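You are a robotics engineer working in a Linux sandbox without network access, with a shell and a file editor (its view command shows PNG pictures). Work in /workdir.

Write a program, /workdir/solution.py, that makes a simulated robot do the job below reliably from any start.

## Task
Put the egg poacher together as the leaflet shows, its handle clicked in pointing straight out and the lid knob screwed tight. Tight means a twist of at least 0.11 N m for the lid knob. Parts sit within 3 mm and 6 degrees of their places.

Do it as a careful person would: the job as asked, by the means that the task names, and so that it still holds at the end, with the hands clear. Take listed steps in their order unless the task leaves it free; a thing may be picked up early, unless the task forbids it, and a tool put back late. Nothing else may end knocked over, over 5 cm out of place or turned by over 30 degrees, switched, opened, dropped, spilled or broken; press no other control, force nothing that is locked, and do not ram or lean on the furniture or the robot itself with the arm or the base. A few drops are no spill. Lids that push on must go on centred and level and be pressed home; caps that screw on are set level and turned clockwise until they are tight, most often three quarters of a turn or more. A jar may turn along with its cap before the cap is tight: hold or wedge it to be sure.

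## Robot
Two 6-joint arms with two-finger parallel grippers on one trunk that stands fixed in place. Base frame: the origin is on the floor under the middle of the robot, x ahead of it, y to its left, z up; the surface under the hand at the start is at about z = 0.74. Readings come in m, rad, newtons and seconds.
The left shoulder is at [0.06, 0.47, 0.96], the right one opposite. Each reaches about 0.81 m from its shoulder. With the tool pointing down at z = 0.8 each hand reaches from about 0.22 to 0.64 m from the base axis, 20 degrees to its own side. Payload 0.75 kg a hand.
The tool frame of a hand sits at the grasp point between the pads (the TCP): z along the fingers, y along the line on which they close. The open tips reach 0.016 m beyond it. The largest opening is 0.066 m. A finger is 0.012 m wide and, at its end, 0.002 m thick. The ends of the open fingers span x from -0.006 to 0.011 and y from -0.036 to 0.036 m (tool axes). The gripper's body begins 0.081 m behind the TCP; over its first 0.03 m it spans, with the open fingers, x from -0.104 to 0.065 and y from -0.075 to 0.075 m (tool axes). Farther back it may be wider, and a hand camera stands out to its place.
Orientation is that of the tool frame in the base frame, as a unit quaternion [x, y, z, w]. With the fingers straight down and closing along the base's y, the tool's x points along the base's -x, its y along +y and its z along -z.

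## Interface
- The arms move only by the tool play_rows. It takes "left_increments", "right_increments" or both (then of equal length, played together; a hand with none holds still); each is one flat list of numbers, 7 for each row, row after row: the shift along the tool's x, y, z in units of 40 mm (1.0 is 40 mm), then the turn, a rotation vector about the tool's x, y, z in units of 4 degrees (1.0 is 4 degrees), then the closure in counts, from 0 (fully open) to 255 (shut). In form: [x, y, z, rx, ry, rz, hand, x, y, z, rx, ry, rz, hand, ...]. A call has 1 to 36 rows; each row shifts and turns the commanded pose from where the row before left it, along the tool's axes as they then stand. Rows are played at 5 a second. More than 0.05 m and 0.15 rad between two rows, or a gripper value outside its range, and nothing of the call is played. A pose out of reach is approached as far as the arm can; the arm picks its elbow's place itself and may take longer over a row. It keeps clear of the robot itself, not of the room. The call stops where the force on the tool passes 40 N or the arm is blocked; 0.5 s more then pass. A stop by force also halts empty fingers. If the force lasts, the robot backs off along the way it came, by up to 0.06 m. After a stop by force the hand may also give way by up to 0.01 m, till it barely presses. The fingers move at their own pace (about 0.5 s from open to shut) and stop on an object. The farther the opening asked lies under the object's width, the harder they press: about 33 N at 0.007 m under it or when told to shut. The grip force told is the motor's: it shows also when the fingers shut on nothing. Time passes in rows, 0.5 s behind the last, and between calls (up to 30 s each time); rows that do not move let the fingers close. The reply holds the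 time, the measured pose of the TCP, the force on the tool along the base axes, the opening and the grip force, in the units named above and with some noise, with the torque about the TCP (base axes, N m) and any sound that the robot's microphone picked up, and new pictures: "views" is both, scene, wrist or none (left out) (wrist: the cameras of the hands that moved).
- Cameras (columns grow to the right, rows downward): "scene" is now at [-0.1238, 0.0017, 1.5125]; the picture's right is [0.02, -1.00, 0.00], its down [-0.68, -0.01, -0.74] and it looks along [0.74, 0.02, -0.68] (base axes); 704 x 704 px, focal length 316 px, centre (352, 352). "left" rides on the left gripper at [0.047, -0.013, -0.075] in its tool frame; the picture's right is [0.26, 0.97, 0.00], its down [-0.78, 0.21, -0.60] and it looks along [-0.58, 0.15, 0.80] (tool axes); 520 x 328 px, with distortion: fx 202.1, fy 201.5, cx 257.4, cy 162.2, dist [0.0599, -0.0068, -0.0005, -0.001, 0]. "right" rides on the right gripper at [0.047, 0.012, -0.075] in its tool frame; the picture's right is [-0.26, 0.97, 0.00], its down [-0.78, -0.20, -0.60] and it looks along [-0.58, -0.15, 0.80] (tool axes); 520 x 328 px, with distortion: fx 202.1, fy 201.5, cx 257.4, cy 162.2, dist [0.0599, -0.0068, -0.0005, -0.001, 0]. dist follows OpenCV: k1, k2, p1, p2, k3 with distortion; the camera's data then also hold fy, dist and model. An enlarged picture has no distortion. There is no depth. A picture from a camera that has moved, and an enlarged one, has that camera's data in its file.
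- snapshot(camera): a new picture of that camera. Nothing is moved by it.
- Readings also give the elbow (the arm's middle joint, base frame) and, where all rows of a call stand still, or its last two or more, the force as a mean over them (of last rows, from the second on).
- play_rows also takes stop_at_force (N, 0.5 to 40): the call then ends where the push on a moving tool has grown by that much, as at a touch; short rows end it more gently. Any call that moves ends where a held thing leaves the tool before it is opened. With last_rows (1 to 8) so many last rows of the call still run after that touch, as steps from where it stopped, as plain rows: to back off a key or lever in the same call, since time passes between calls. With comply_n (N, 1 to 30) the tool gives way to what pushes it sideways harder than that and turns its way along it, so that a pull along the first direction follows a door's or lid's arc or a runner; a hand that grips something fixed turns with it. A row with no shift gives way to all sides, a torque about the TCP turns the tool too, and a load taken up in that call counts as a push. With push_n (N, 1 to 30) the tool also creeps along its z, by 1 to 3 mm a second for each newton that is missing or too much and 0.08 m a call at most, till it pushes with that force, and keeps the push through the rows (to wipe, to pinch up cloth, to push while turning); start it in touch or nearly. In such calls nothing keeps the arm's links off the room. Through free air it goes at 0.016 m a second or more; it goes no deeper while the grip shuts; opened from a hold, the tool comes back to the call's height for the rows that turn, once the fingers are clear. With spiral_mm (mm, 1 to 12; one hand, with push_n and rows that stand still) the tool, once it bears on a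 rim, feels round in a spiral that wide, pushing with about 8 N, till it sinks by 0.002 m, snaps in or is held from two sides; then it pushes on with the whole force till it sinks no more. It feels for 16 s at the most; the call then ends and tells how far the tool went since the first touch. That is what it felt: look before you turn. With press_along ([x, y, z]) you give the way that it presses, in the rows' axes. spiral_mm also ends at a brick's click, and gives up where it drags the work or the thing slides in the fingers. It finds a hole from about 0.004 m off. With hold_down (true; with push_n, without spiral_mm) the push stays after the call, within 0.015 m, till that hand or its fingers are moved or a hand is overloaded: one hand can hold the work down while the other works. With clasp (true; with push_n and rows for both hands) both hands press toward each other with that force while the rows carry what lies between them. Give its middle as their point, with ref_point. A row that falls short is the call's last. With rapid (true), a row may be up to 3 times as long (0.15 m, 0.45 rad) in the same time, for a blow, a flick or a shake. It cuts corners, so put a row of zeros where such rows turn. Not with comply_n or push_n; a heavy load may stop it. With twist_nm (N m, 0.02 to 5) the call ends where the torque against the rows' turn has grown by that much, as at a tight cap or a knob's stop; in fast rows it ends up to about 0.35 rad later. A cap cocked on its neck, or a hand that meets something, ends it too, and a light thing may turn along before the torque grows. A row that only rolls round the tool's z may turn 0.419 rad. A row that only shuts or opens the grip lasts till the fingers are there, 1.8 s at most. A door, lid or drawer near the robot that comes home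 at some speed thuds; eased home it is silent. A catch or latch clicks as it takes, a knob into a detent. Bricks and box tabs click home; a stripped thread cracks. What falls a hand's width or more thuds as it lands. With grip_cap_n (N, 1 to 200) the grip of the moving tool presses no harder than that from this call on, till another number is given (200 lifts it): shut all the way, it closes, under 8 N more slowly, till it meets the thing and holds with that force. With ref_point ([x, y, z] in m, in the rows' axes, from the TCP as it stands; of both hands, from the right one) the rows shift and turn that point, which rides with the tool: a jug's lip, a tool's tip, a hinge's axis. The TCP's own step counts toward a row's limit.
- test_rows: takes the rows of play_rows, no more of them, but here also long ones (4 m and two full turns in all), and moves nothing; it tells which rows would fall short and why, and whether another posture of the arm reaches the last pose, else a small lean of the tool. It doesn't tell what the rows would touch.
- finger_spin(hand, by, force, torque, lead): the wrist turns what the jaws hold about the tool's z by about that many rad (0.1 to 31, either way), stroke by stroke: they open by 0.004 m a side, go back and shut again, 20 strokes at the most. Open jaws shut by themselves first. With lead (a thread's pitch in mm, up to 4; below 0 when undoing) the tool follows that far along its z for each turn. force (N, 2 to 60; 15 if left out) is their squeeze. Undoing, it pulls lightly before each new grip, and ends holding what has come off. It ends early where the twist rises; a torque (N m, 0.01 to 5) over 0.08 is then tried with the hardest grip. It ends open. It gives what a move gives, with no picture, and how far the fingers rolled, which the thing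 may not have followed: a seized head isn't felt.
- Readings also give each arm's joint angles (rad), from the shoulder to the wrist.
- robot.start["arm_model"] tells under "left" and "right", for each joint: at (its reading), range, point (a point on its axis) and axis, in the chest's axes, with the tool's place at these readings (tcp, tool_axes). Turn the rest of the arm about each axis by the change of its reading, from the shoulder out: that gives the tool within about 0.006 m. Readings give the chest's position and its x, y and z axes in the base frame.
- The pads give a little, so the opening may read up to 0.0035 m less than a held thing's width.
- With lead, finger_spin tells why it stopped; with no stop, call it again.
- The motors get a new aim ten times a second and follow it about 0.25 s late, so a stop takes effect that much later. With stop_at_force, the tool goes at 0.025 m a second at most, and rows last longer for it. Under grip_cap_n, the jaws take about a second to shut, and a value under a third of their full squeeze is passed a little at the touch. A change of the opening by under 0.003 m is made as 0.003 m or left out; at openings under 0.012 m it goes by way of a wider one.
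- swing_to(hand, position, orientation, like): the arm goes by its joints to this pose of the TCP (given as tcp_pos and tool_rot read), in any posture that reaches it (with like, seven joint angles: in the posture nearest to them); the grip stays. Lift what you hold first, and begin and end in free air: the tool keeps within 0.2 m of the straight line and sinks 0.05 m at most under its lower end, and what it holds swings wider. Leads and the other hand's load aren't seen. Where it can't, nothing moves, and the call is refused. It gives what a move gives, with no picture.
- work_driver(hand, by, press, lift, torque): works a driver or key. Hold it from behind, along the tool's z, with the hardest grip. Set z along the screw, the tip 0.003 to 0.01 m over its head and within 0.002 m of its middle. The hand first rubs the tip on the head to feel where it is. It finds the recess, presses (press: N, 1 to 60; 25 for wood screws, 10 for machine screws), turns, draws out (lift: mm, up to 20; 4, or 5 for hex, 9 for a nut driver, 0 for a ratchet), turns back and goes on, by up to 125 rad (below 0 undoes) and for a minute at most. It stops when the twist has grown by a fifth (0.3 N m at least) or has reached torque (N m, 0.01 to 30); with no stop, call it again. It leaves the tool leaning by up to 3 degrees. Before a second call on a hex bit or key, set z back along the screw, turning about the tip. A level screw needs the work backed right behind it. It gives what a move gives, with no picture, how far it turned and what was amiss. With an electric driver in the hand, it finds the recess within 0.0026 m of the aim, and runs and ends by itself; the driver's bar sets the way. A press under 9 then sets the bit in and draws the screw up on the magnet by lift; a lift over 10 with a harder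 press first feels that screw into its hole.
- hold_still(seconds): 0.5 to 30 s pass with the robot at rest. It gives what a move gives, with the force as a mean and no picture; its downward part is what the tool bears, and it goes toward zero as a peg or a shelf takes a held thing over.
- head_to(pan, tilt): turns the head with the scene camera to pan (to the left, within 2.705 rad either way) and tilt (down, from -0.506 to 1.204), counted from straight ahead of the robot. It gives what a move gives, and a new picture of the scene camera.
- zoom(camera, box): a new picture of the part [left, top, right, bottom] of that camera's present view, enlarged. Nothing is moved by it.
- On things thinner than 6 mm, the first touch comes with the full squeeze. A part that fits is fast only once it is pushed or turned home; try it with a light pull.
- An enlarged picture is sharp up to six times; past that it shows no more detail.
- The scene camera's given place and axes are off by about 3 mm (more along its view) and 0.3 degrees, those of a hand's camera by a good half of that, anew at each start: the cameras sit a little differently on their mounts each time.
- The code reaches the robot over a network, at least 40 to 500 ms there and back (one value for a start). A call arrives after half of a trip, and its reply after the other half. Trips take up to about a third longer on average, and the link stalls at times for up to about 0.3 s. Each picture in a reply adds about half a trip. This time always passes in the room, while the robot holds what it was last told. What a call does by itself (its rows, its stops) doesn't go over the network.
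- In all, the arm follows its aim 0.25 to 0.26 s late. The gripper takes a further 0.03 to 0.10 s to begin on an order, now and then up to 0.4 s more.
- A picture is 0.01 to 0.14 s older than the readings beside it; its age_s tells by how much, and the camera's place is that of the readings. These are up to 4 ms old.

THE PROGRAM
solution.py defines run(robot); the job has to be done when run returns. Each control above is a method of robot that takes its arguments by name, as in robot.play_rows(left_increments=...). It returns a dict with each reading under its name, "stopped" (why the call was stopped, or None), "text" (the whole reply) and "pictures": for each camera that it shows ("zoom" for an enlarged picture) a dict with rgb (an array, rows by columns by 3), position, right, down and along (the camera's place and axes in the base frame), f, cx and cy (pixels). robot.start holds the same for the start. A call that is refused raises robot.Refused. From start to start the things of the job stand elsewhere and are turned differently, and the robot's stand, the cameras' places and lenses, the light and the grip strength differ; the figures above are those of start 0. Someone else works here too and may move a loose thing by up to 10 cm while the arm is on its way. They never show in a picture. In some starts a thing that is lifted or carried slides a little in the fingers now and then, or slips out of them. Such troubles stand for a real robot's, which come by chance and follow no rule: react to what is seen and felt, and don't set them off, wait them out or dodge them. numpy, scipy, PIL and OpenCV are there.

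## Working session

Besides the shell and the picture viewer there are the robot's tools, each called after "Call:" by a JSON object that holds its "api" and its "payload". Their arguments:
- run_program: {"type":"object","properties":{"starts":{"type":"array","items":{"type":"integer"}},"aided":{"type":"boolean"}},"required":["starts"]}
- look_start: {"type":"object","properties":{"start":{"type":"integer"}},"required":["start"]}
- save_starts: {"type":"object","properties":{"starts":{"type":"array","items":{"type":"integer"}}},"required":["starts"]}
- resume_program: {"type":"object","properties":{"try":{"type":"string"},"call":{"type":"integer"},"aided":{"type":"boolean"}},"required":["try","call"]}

Start 0 reads:
time: 0.0
left_tcp_pos: [0.3904, 0.1452, 0.9744]
left_tool_rot: [0.003, 1.0, 0.005, -0.006]
left_ft_force: [-0.4, 0.0, -0.2]
left_ft_torque: [0.01, -0.01, -0.02]
left_opening: 0.066
left_grip_force: 0.0
left_joint angles: [0.777, 0.391, 0.0, 1.316, 0.0, 1.452, 0.771]
left_elbow: [0.1811, 0.3512, 1.2151]
right_tcp_pos: [0.3675, -0.1964, 1.0184]
right_tool_rot: [-0.002, 1.0, -0.004, -0.006]
right_ft_force: [-0.2, 0.1, 0.2]
right_ft_torque: [-0.03, 0.03, 0.02]
right_opening: 0.066
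right_grip_force: 0.1
right_joint angles: [0.726, 0.192, 0.0, 1.463, 0.002, 1.503, 0.721]
right_elbow: [0.147, -0.3931, 1.243]
chest position: [-0.0003, 0.0, 0.9599]
chest axes: [[1.0, 0.0, 0.0], [0.0, 1.0, 0.0], [0.0, 0.0, 1.0]]
head pan, tilt: [0.021, 0.742]
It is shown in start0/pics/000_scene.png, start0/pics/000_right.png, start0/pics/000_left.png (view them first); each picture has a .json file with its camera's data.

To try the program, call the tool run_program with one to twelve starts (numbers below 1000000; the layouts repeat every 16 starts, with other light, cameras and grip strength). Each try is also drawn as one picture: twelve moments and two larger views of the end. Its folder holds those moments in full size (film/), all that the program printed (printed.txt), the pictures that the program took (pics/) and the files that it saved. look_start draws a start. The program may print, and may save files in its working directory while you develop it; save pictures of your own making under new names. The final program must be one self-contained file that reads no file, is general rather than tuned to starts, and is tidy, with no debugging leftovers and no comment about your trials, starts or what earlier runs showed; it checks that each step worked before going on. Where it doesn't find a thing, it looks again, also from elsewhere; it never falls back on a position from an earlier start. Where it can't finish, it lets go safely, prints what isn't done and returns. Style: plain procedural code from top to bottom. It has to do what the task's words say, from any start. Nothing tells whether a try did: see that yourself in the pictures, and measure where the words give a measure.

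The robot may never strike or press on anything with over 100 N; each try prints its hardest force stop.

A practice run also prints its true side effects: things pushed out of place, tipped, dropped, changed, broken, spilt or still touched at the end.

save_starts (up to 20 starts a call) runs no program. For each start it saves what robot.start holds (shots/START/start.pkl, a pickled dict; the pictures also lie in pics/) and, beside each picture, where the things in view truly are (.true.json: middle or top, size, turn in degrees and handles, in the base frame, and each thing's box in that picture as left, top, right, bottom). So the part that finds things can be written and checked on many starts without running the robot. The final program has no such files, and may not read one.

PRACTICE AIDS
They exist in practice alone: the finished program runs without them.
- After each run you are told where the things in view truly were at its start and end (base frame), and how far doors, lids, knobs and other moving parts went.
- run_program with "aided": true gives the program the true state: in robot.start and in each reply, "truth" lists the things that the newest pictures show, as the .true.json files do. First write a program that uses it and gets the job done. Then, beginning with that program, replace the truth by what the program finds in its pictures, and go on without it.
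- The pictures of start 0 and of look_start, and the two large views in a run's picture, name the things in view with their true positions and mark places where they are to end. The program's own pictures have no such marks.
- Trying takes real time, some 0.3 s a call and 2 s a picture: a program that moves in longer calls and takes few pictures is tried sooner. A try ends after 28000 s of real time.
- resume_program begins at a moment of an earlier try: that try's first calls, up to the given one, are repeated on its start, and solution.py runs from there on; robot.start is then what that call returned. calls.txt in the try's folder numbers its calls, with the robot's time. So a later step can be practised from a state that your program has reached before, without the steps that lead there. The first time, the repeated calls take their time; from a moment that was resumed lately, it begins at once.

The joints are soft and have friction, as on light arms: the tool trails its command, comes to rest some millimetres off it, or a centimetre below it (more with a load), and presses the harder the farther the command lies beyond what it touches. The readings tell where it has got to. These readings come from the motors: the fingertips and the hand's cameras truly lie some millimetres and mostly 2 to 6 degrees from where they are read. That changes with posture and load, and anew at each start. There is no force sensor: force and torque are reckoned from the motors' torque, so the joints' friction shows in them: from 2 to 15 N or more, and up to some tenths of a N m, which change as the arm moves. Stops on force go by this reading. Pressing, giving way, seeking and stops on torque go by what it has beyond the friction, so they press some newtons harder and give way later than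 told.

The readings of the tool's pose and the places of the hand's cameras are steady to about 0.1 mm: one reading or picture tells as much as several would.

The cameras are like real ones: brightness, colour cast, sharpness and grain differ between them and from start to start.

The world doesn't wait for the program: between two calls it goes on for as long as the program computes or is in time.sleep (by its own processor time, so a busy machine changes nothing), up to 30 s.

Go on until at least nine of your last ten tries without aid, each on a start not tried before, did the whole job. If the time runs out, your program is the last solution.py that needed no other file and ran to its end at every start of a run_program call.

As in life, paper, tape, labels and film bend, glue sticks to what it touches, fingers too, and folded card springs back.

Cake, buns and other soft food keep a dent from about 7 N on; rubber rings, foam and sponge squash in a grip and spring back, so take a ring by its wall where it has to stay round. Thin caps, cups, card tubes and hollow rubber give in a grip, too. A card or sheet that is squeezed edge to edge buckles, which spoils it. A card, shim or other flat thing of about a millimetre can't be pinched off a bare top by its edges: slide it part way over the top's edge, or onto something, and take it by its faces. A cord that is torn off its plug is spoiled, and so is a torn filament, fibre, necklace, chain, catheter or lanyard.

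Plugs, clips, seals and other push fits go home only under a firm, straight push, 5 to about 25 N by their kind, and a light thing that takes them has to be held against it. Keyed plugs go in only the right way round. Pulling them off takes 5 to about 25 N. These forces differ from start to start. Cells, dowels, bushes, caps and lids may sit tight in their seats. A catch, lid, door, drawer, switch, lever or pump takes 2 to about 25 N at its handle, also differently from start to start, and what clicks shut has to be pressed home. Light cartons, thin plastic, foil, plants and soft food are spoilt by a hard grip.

```bash
cd /workdir; ls -laR . | head -50; cat start0/pics/*.json; nproc; free -g; python3 -c "import sys,cv2,scipy,numpy;print(sys.version,cv2.__version__,scipy.__version__,numpy.__version__)"
```

```text
.:
total 16
drwxr-xr-x  4 agent agent 4096 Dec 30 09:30 .
drwxr-xr-x 22 root  root  4096 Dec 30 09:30 ..
drwxr-xr-x  2 agent agent 4096 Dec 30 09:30 pics
drwxr-xr-x  3 agent agent 4096 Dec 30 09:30 start0

./pics:
total 8
drwxr-xr-x 2 agent agent 4096 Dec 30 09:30 .
drwxr-xr-x 4 agent agent 4096 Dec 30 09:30 ..

./start0:
total 12
drwxr-xr-x 3 agent agent 4096 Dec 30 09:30 .
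drwxr-xr-x 4 agent agent 4096 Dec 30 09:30 ..
drwxr-xr-x 2 agent agent 4096 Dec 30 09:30 pics

./start0/pics:
total 1124
drwxr-xr-x 2 agent agent   4096 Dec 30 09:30 .
drwxr-xr-x 3 agent agent   4096 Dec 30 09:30 ..
-rw-r--r-- 1 agent agent    276 Jan  1  1970 000_left.json
-rw-r--r-- 1 agent agent 227844 Jan  1  1970 000_left.png
-rw-r--r-- 1 agent agent    280 Jan  1  1970 000_right.json
-rw-r--r-- 1 agent agent 237185 Jan  1  1970 000_right.png
-rw-r--r-- 1 agent agent    197 Jan  1  1970 000_scene.json
-rw-r--r-- 1 agent agent 663413 Jan  1  1970 000_scene.png
{"position": [0.3425, 0.1321, 1.0502], "right": [-0.2504, 0.968, 0.0132], "down": [0.7837, 0.1946, 0.5899], "along": [0.5684, 0.1581, -0.8074], "f": 202.1, "cx": 257.4, "cy": 162.2, "fy": 201.5, "dist": [0.0599, -0.0068, -0.0005, -0.001, 0], "model": "radial", "age_s": 0.021}{"position": [0.3214, -0.1848, 1.0949], "right": [0.2531, 0.9674, -0.0126], "down": [0.7838, -0.1974, 0.5889], "along": [0.5672, -0.1589, -0.8081], "f": 202.1, "cx": 257.4, "cy": 162.2, "fy": 201.5, "dist": [0.0599, -0.0068, -0.0005, -0.001, 0], "model": "radial", "age_s": 0.043}{"position": [-0.1238, 0.0017, 1.5125], "right": [0.0207, -0.9998, 0.0], "down": [-0.676, -0.014, -0.7368], "along": [0.7366, 0.0152, -0.6761], "f": 316.0, "cx": 352.0, "cy": 352.0, "age_s": 0.026}2
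               total        used        free      shared  buff/cache   available
Mem:               3           0           3           0           0           3
Swap:              0           0           0
3.13.15 (main, Aug  5 2026, 12:25:43) [GCC 15.3.0] 4.12.0 1.16.1 2.3.5
```

View /workdir/start0/pics/000_scene.png

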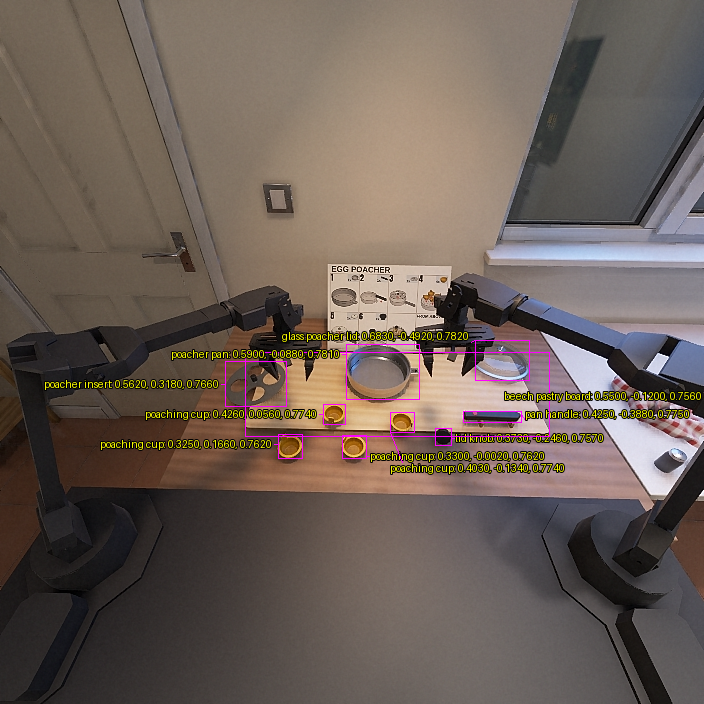

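View /workdir/start0/pics/000_left.png

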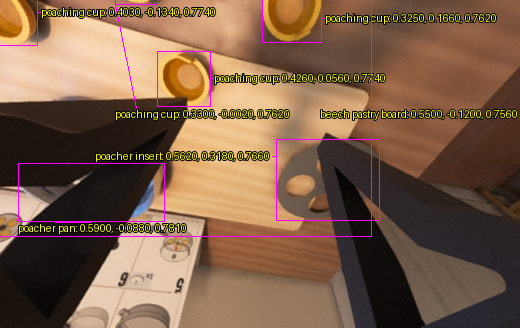

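View /workdir/start0/pics/000_right.png

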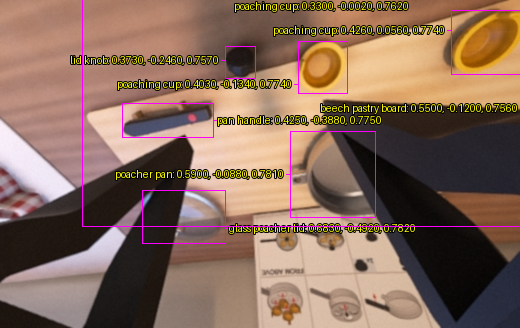

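Call:
{"api": "save_starts", "payload": {"starts": [0,1,2,3,4,5,6,7,8,9,10,11,12,13,14,15]}}

```text
shots/0: start.pkl, pics/000_scene.true.json, pics/000_right.true.json, pics/000_left.true.json
shots/1: start.pkl, pics/000_scene.true.json, pics/000_right.true.json, pics/000_left.true.json
shots/2: start.pkl, pics/000_scene.true.json, pics/000_right.true.json, pics/000_left.true.json
shots/3: start.pkl, pics/000_scene.true.json, pics/000_right.true.json, pics/000_left.true.json
shots/4: start.pkl, pics/000_scene.true.json, pics/000_right.true.json, pics/000_left.true.json
shots/5: start.pkl, pics/000_scene.true.json, pics/000_right.true.json, pics/000_left.true.json
shots/6: start.pkl, pics/000_scene.true.json, pics/000_right.true.json, pics/000_left.true.json
shots/7: start.pkl, pics/000_scene.true.json, pics/000_right.true.json, pics/000_left.true.json
shots/8: start.pkl, pics/000_scene.true.json, pics/000_right.true.json, pics/000_left.true.json
shots/9: start.pkl, pics/000_scene.true.json, pics/000_right.true.json, pics/000_left.true.json
shots/10: start.pkl, pics/000_scene.true.json, pics/000_right.true.json, pics/000_left.true.json
shots/11: start.pkl, pics/000_scene.true.json, pics/000_right.true.json, pics/000_left.true.json
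shots/12: start.pkl, pics/000_scene.true.json, pics/000_right.true.json, pics/000_left.true.json
shots/13: start.pkl, pics/000_scene.true.json, pics/000_right.true.json, pics/000_left.true.json
shots/14: start.pkl, pics/000_scene.true.json, pics/000_right.true.json, pics/000_left.true.json
shots/15: start.pkl, pics/000_scene.true.json, pics/000_right.true.json, pics/000_left.true.json
```

```bash
cd /workdir; cat > solution.py <<'EOF'
import numpy as np, pickle
def run(robot):
    print(robot.start.keys())
    print(robot.start['text'])
    print(robot.start.get('truth'))
    print(robot.start['arm_model'])
    for box in ([320,250,460,390],[325,258,395,328],[390,258,460,328],[325,300,395,370],[390,300,460,370],[330,320,447,437],[200,330,317,447],[440,320,557,437],[420,380,537,497],[260,380,377,497]):
        r=robot.zoom(camera='scene',box=box)
        p=r['pictures']['zoom']
        print(r['text'], p['rgb'].shape, {k:v for k,v in p.items() if k!='rgb'})
EOF
```

```text
(no output)
```

Call:
{"api": "run_program", "payload": {"starts": [0], "aided": true}}

```text
start 0: the program ran to its end; ended at 6 s after 10 calls; force stops 0; side effects: none; picture: runs/002_start0/film.png
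truly, at the start (base frame, m): poacher insert middle [0.562, 0.318, 0.766], turned -122.0 degrees; poaching cup middle [0.426, 0.056, 0.774], turned 170.0 degrees; poaching cup middle [0.325, 0.166, 0.762], turned 41.0 degrees; poaching cup middle [0.33, -0.002, 0.762], turned 60.0 degrees; poaching cup middle [0.403, -0.134, 0.774], turned -114.0 degrees; glass poacher lid middle [0.683, -0.492, 0.782], turned -144.0 degrees; lid knob middle [0.373, -0.246, 0.757], turned -115.0 degrees; pan handle middle [0.425, -0.388, 0.775], turned -90.0 degrees; beech pastry board middle [0.55, -0.12, 0.756], turned -90.0 degrees; poacher pan middle [0.59, -0.088, 0.781], turned -90.0 degrees
truly, at the end (base frame, m): poacher insert middle [0.562, 0.318, 0.766], turned -122.0 degrees; poaching cup middle [0.426, 0.056, 0.774], turned 170.0 degrees; poaching cup middle [0.325, 0.166, 0.762], turned 41.0 degrees; poaching cup middle [0.33, -0.002, 0.762], turned 60.0 degrees; poaching cup middle [0.403, -0.134, 0.774], turned -114.0 degrees; glass poacher lid middle [0.683, -0.492, 0.782], turned -144.0 degrees; lid knob middle [0.373, -0.246, 0.757], turned -115.0 degrees; pan handle middle [0.425, -0.388, 0.775], turned -90.0 degrees; beech pastry board middle [0.55, -0.12, 0.756], turned -90.0 degrees; poacher pan middle [0.59, -0.088, 0.781], turned -90.0 degrees
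7368]), 'along': array([ 0.7366,  0.0152, -0.6761]), 'f': 3177.9, 'cx': 271.5, 'cy': 945.4, 'age_s': 0.042}
10.06 times; it has an f, cx and cy of its own (704, 704, 3) {'position': array([-0.1238,  0.0017,  1.5125]), 'right': array([ 0.0207, -0.9998,  0.    ]), 'down': array([-0.676 , -0.014 , -0.7368]), 'along': array([ 0.7366,  0.0152, -0.6761]), 'f': 3177.9, 'cx': -382.2, 'cy': 945.4, 'age_s': 0.045}
10.06 times; it has an f, cx and cy of its own (704, 704, 3) {'position': array([-0.1238,  0.0017,  1.5125]), 'right': array([ 0.0207, -0.9998,  0.    ]), 'down': array([-0.676 , -0.014 , -0.7368]), 'along': array([ 0.7366,  0.0152, -0.6761]), 'f': 3177.9, 'cx': 271.5, 'cy': 523.0, 'age_s': 0.044}
10.06 times; it has an f, cx and cy of its own (704, 704, 3) {'position': array([-0.1238,  0.0017,  1.5125]), 'right': array([ 0.0207, -0.9998,  0.    ]), 'down': array([-0.676 , -0.014 , -0.7368]), 'along': array([ 0.7366,  0.0152, -0.6761]), 'f': 3177.9, 'cx': -382.2, 'cy': 523.0, 'age_s': 0.044}
6.02 times; it has an f, cx and cy of its own (704, 704, 3) {'position': array([-0.1238,  0.0017,  1.5125]), 'right': array([ 0.0207, -0.9998,  0.    ]), 'down': array([-0.676 , -0.014 , -0.7368]), 'along': array([ 0.7366,  0.0152, -0.6761]), 'f': 1901.3, 'cx': 132.4, 'cy': 192.5, 'age_s': 0.05}
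6.02 times; it has an f, cx and cy of its own (704, 704, 3) {'position': array([-0.1238,  0.0017,  1.5125]), 'right': array([ 0.0207, -0.9998,  0.    ]), 'down': array([-0.676 , -0.014 , -0.7368]), 'along': array([ 0.7366,  0.0152, -0.6761]), 'f': 1901.3, 'cx': 914.6, 'cy': 132.4, 'age_s': 0.036}
6.02 times; it has an f, cx and cy of its own (704, 704, 3) {'position': array([-0.1238,  0.0017,  1.5125]), 'right': array([ 0.0207, -0.9998,  0.    ]), 'down': array([-0.676 , -0.014 , -0.7368]), 'along': array([ 0.7366,  0.0152, -0.6761]), 'f': 1901.3, 'cx': -529.5, 'cy': 192.5, 'age_s': 0.042}
6.02 times; it has an f, cx and cy of its own (704, 704, 3) {'position': array([-0.1238,  0.0017,  1.5125]), 'right': array([ 0.0207, -0.9998,  0.    ]), 'down': array([-0.676 , -0.014 , -0.7368]), 'along': array([ 0.7366,  0.0152, -0.6761]), 'f': 1901.3, 'cx': -409.2, 'cy': -168.5, 'age_s': 0.025}
6.02 times; it has an f, cx and cy of its own (704, 704, 3) {'position': array([-0.1238,  0.0017,  1.5125]), 'right': array([ 0.0207, -0.9998,  0.    ]), 'down': array([-0.676 , -0.014 , -0.7368]), 'along': array([ 0.7366,  0.0152, -0.6761]), 'f': 1901.3, 'cx': 553.6, 'cy': -168.5, 'age_s': 0.041}
```

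```bash
cd /workdir; ls -R runs | head -60; cat runs/002_start0/printed.txt | head -80; cat shots/0/pics/000_scene.true.json
```

```text
runs:
002_start0

runs/002_start0:
calls.txt
film
film.png
pics
printed.txt
solution.py

runs/002_start0/film:
00_0s.png
01_0s.png
02_0s.png
03_6s.png
04_6s.png
05_6s.png
06_6s.png
07_6s.png
08_6s.png
09_6s.png
10_6s.png
11_6s.png

runs/002_start0/pics:
000_left.json
000_left.png
000_right.json
000_right.png
000_scene.json
000_scene.png
001_zoom.json
001_zoom.png
002_zoom.json
002_zoom.png
003_zoom.json
003_zoom.png
004_zoom.json
004_zoom.png
005_zoom.json
005_zoom.png
006_zoom.json
006_zoom.png
007_zoom.json
007_zoom.png
008_zoom.json
008_zoom.png
009_zoom.json
009_zoom.png
010_zoom.json
010_zoom.png
dict_keys(['stopped', 'text', 'time', 'left_tcp_pos', 'left_tool_rot', 'left_ft_force', 'left_ft_torque', 'left_opening', 'left_grip_force', 'left_joint angles', 'left_elbow', 'right_tcp_pos', 'right_tool_rot', 'right_ft_force', 'right_ft_torque', 'right_opening', 'right_grip_force', 'right_joint angles', 'right_elbow', 'chest position', 'chest axes', 'head pan, tilt', 'truth', 'pictures', 'arm_model'])
time: 0.0
left_tcp_pos: [0.3904, 0.1452, 0.9744]
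left_tool_rot: [0.003, 1.0, 0.005, -0.006]
left_ft_force: [-0.4, 0.0, -0.2]
left_ft_torque: [0.01, -0.01, -0.02]
left_opening: 0.066
left_grip_force: 0.0
left_joint angles: [0.777, 0.391, 0.0, 1.316, 0.0, 1.452, 0.771]
left_elbow: [0.1811, 0.3512, 1.2151]
right_tcp_pos: [0.3675, -0.1964, 1.0184]
right_tool_rot: [-0.002, 1.0, -0.004, -0.006]
right_ft_force: [-0.2, 0.1, 0.2]
right_ft_torque: [-0.03, 0.03, 0.02]
right_opening: 0.066
right_grip_force: 0.1
right_joint angles: [0.726, 0.192, 0.0, 1.463, 0.002, 1.503, 0.721]
right_elbow: [0.147, -0.3931, 1.243]
chest position: [-0.0003, 0.0, 0.9599]
chest axes: [[1.0, 0.0, 0.0], [0.0, 1.0, 0.0], [0.0, 0.0, 1.0]]
head pan, tilt: [0.021, 0.742]
[{'name': 'poacher insert', 'centre': [0.562, 0.318, 0.766], 'size': [0.194, 0.194, 0.029], 'yaw': -122.0, 'tilt': 7, 'foot_top_z': [0.736, 0.795]}, {'name': 'poaching cup', 'centre': [0.426, 0.056, 0.774], 'size': [0.063, 0.063, 0.044], 'yaw': 170.0, 'tilt': 0, 'foot_top_z': [0.752, 0.796]}, {'name': 'poaching cup', 'centre': [0.325, 0.166, 0.762], 'size': [0.063, 0.063, 0.044], 'yaw': 41.0, 'tilt': 0, 'foot_top_z': [0.74, 0.784]}, {'name': 'poaching cup', 'centre': [0.33, -0.002, 0.762], 'size': [0.063, 0.063, 0.044], 'yaw': 60.0, 'tilt': 0, 'foot_top_z': [0.74, 0.784]}, {'name': 'poaching cup', 'centre': [0.403, -0.134, 0.774], 'size': [0.063, 0.063, 0.044], 'yaw': -114.0, 'tilt': 0, 'foot_top_z': [0.752, 0.796]}, {'name': 'glass poacher lid', 'centre': [0.683, -0.492, 0.782], 'size': [0.205, 0.205, 0.066], 'yaw': -144.0, 'tilt': 6, 'foot_top_z': [0.736, 0.828]}, {'name': 'lid knob', 'centre': [0.373, -0.246, 0.757], 'size': [0.042, 0.042, 0.028], 'yaw': -115.0, 'tilt': 59, 'foot_top_z': [0.727, 0.788]}, {'name': 'pan handle', 'centre': [0.425, -0.388, 0.775], 'size': [0.157, 0.028, 0.032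], 'yaw': -90.0, 'tilt': 0, 'foot_top_z': [0.759, 0.791]}, {'name': 'beech pastry board', 'centre': [0.55, -0.12, 0.756], 'size': [0.86, 0.32, 0.032], 'yaw': -90.0, 'tilt': 0, 'foot_top_z': [0.74, 0.772]}, {'name': 'poacher pan', 'centre': [0.59, -0.088, 0.781], 'size': [0.231, 0.205, 0.058], 'yaw': -90.0, 'tilt': 0, 'foot_top_z': [0.752, 0.81]}]
{'left': {'at': [0.7765, 0.39043, 0.0, 1.31598, 0.00052, 1.45176, 0.77074], 'range': [[-3.05433, 3.05433], [-1.81514, 1.22173], [0.0, 0.0], [0.03491, 3.10669], [-3.05433, 3.05433], [-1.8326, 2.19911], [-3.05433, 3.05433]], 'point': [[0.06, 0.47, -0.048], [0.06, 0.47, 0.0], [0.06, 0.47, 0.0], [0.1807, 0.3514, 0.2548], [0.3221, 0.2125, 0.2277], [0.3928, 0.1431, 0.2142], [0.3915, 0.1443, 0.1095]], 'axis': [[0.0, 0.0, -1.0], [0.7008, 0.7134, 0.0], [0.0, 0.0, 0.0], [0.7008, 0.7134, 0.0], [-0.7068, 0.6944, 0.1352], [0.7007, 0.7134, -0.0006], [0.0122, -0.0112, 0.9999]], 'slides': [False, False, False, False, False, False, False], 'tcp': [0.3904, 0.1453, 0.0145], 'tool_axes': [[-0.9999, 0.0048, 0.0115], [0.0049, 0.9999, 0.0112], [-0.0114, 0.0112, -0.9999]]}, 'right': {'at': [0.72623, 0.19234, 0.0, 1.46224, 0.00157, 1.50308, 0.72117], 'range': [[-3.05433, 3.05433], [-1.81514, 1.22173], [0.0, 0.0], [0.03491, 3.10669], [-3.05433, 3.05433], [-1.8326, 2.19911], [-3.05433, 3.05433]], 'point': [[0.06, -0.47, -0.048], [0.06, -0.47, 0.0], [0.06, -0.47, 0.0], [0.1466, -0.3931, 0.2831], [0.2956, -0.2607, 0.2664], [0.3701, -0.1946, 0.258], [0.3687, -0.1956, 0.1533]], 'axis': [[0.0, 0.0, 1.0], [-0.6641, 0.7477, 0.0], [0.0, 0.0, 0.0], [-0.6641, 0.7477, 0.0], [0.745, 0.6618, -0.0836], [-0.664, 0.7477, 0.0016], [-0.0131, -0.0094, -0.9999]], 'slides': [False, False, False, False, False, False, False], 'tcp': [0.3676, -0.1965, 0.0583], 'tool_axes': [[-0.9999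, -0.0041, 0.0123], [-0.0042, 0.9999, -0.0094], [-0.0123, -0.0094, -0.9999]]}}
5.03 times; it has an f, cx and cy of its own (704, 704, 3) {'position': array([-0.1238,  0.0017,  1.5125]), 'right': array([ 0.0207, -0.9998,  0.    ]), 'down': array([-0.676 , -0.014 , -0.7368]), 'along': array([ 0.7366,  0.0152, -0.6761]), 'f': 1588.9, 'cx': 160.9, 'cy': 512.9, 'age_s': 0.019}
10.06 times; it has an f, cx and cy of its own (704, 704, 3) {'position': array([-0.1238,  0.0017,  1.5125]), 'right': array([ 0.0207, -0.9998,  0.    ]), 'down': array([-0.676 , -0.014 , -0.7368]), 'along': array([ 0.7366,  0.0152, -0.6761]), 'f': 3177.9, 'cx': 271.5, 'cy': 945.4, 'age_s': 0.042}
10.06 times; it has an f, cx and cy of its own (704, 704, 3) {'position': array([-0.1238,  0.0017,  1.5125]), 'right': array([ 0.0207, -0.9998,  0.    ]), 'down': array([-0.676 , -0.014 , -0.7368]), 'along': array([ 0.7366,  0.0152, -0.6761]), 'f': 3177.9, 'cx': -382.2, 'cy': 945.4, 'age_s': 0.045}
10.06 times; it has an f, cx and cy of its own (704, 704, 3) {'position': array([-0.1238,  0.0017,  1.5125]), 'right': array([ 0.0207, -0.9998,  0.    ]), 'down': array([-0.676 , -0.014 , -0.7368]), 'along': array([ 0.7366,  0.0152, -0.6761]), 'f': 3177.9, 'cx': 271.5, 'cy': 523.0, 'age_s': 0.044}
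10.06 times; it has an f, cx and cy of its own (704, 704, 3) {'position': array([-0.1238,  0.0017,  1.5125]), 'right': array([ 0.0207, -0.9998,  0.    ]), 'down': array([-0.676 , -0.014 , -0.7368]), 'along': array([ 0.7366,  0.0152, -0.6761]), 'f': 3177.9, 'cx': -382.2, 'cy': 523.0, 'age_s': 0.044}
6.02 times; it has an f, cx and cy of its own (704, 704, 3) {'position': array([-0.1238,  0.0017,  1.5125]), 'right': array([ 0.0207, -0.9998,  0.    ]), 'down': array([-0.676 , -0.014 , -0.7368]), 'along': array([ 0.7366,  0.0152, -0.6761]), 'f': 1901.3, 'cx': 132.4, 'cy': 192.5, 'age_s': 0.05}
6.02 times; it has an f, cx and cy of its own (704, 704, 3) {'position': array([-0.1238,  0.0017,  1.5125]), 'right': array([ 0.0207, -0.9998,  0.    ]), 'down': array([-0.676 , -0.014 , -0.7368]), 'along': array([ 0.7366,  0.0152, -0.6761]), 'f': 1901.3, 'cx': 914.6, 'cy': 132.4, 'age_s': 0.036}
6.02 times; it has an f, cx and cy of its own (704, 704, 3) {'position': array([-0.1238,  0.0017,  1.5125]), 'right': array([ 0.0207, -0.9998,  0.    ]), 'down': array([-0.676 , -0.014 , -0.7368]), 'along': array([ 0.7366,  0.0152, -0.6761]), 'f': 1901.3, 'cx': -529.5, 'cy': 192.5, 'age_s': 0.042}
6.02 times; it has an f, cx and cy of its own (704, 704, 3) {'position': array([-0.1238,  0.0017,  1.5125]), 'right': array([ 0.0207, -0.9998,  0.    ]), 'down': array([-0.676 , -0.014 , -0.7368]), 'along': array([ 0.7366,  0.0152, -0.6761]), 'f': 1901.3, 'cx': -409.2, 'cy': -168.5, 'age_s': 0.025}
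6.02 times; it has an f, cx and cy of its own (704, 704, 3) {'position': array([-0.1238,  0.0017,  1.5125]), 'right': array([ 0.0207, -0.9998,  0.    ]), 'down': array([-0.676 , -0.014 , -0.7368]), 'along': array([ 0.7366,  0.0152, -0.6761]), 'f': 1901.3, 'cx': 553.6, 'cy': -168.5, 'age_s': 0.041}
{"time_s": 0.0, "things": [{"name": "poacher insert", "centre": [0.562, 0.318, 0.766], "size": [0.194, 0.194, 0.029], "yaw": -122.0, "tilt": 7, "foot_top_z": [0.736, 0.795], "box": [225, 361, 286, 406]}, {"name": "poaching cup", "centre": [0.426, 0.056, 0.774], "size": [0.063, 0.063, 0.044], "yaw": 170.0, "tilt": 0, "foot_top_z": [0.752, 0.796], "box": [323, 404, 345, 424]}, {"name": "poaching cup", "centre": [0.325, 0.166, 0.762], "size": [0.063, 0.063, 0.044], "yaw": 41.0, "tilt": 0, "foot_top_z": [0.74, 0.784], "box": [278, 434, 302, 458]}, {"name": "poaching cup", "centre": [0.33, -0.002, 0.762], "size": [0.063, 0.063, 0.044], "yaw": 60.0, "tilt": 0, "foot_top_z": [0.74, 0.784], "box": [342, 435, 366, 458]}, {"name": "poaching cup", "centre": [0.403, -0.134, 0.774], "size": [0.063, 0.063, 0.044], "yaw": -114.0, "tilt": 0, "foot_top_z": [0.752, 0.796], "box": [390, 412, 414, 432]}, {"name": "glass poacher lid", "centre": [0.683, -0.492, 0.782], "size": [0.205, 0.205, 0.066], "yaw": -144.0, "tilt": 6, "foot_top_z": [0.736, 0.828], "box": [475, 340, 529, 380]}, {"name": "lid knob", "centre": [0.373, -0.246, 0.757], "size": [0.042, 0.042, 0.028], "yaw": -115.0, "tilt": 59, "foot_top_z": [0.727, 0.788], "box": [435, 428, 451, 445]}, {"name": "pan handle", "centre": [0.425, -0.388, 0.775], "size": [0.157, 0.028, 0.032], "yaw": -90.0, "tilt": 0, "foot_top_z": [0.759, 0.791], "box": [463, 411, 521, 422]}, {"name": "beech pastry board", "centre": [0.55, -0.12, 0.756], "size": [0.86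, 0.32, 0.032], "yaw": -90.0, "tilt": 0, "foot_top_z": [0.74, 0.772], "box": [245, 352, 549, 436]}, {"name": "poacher pan", "centre": [0.59, -0.088, 0.781], "size": [0.231, 0.205, 0.058], "yaw": -90.0, "tilt": 0, "foot_top_z": [0.752, 0.81], "box": [346, 344, 419, 399]}]}
```

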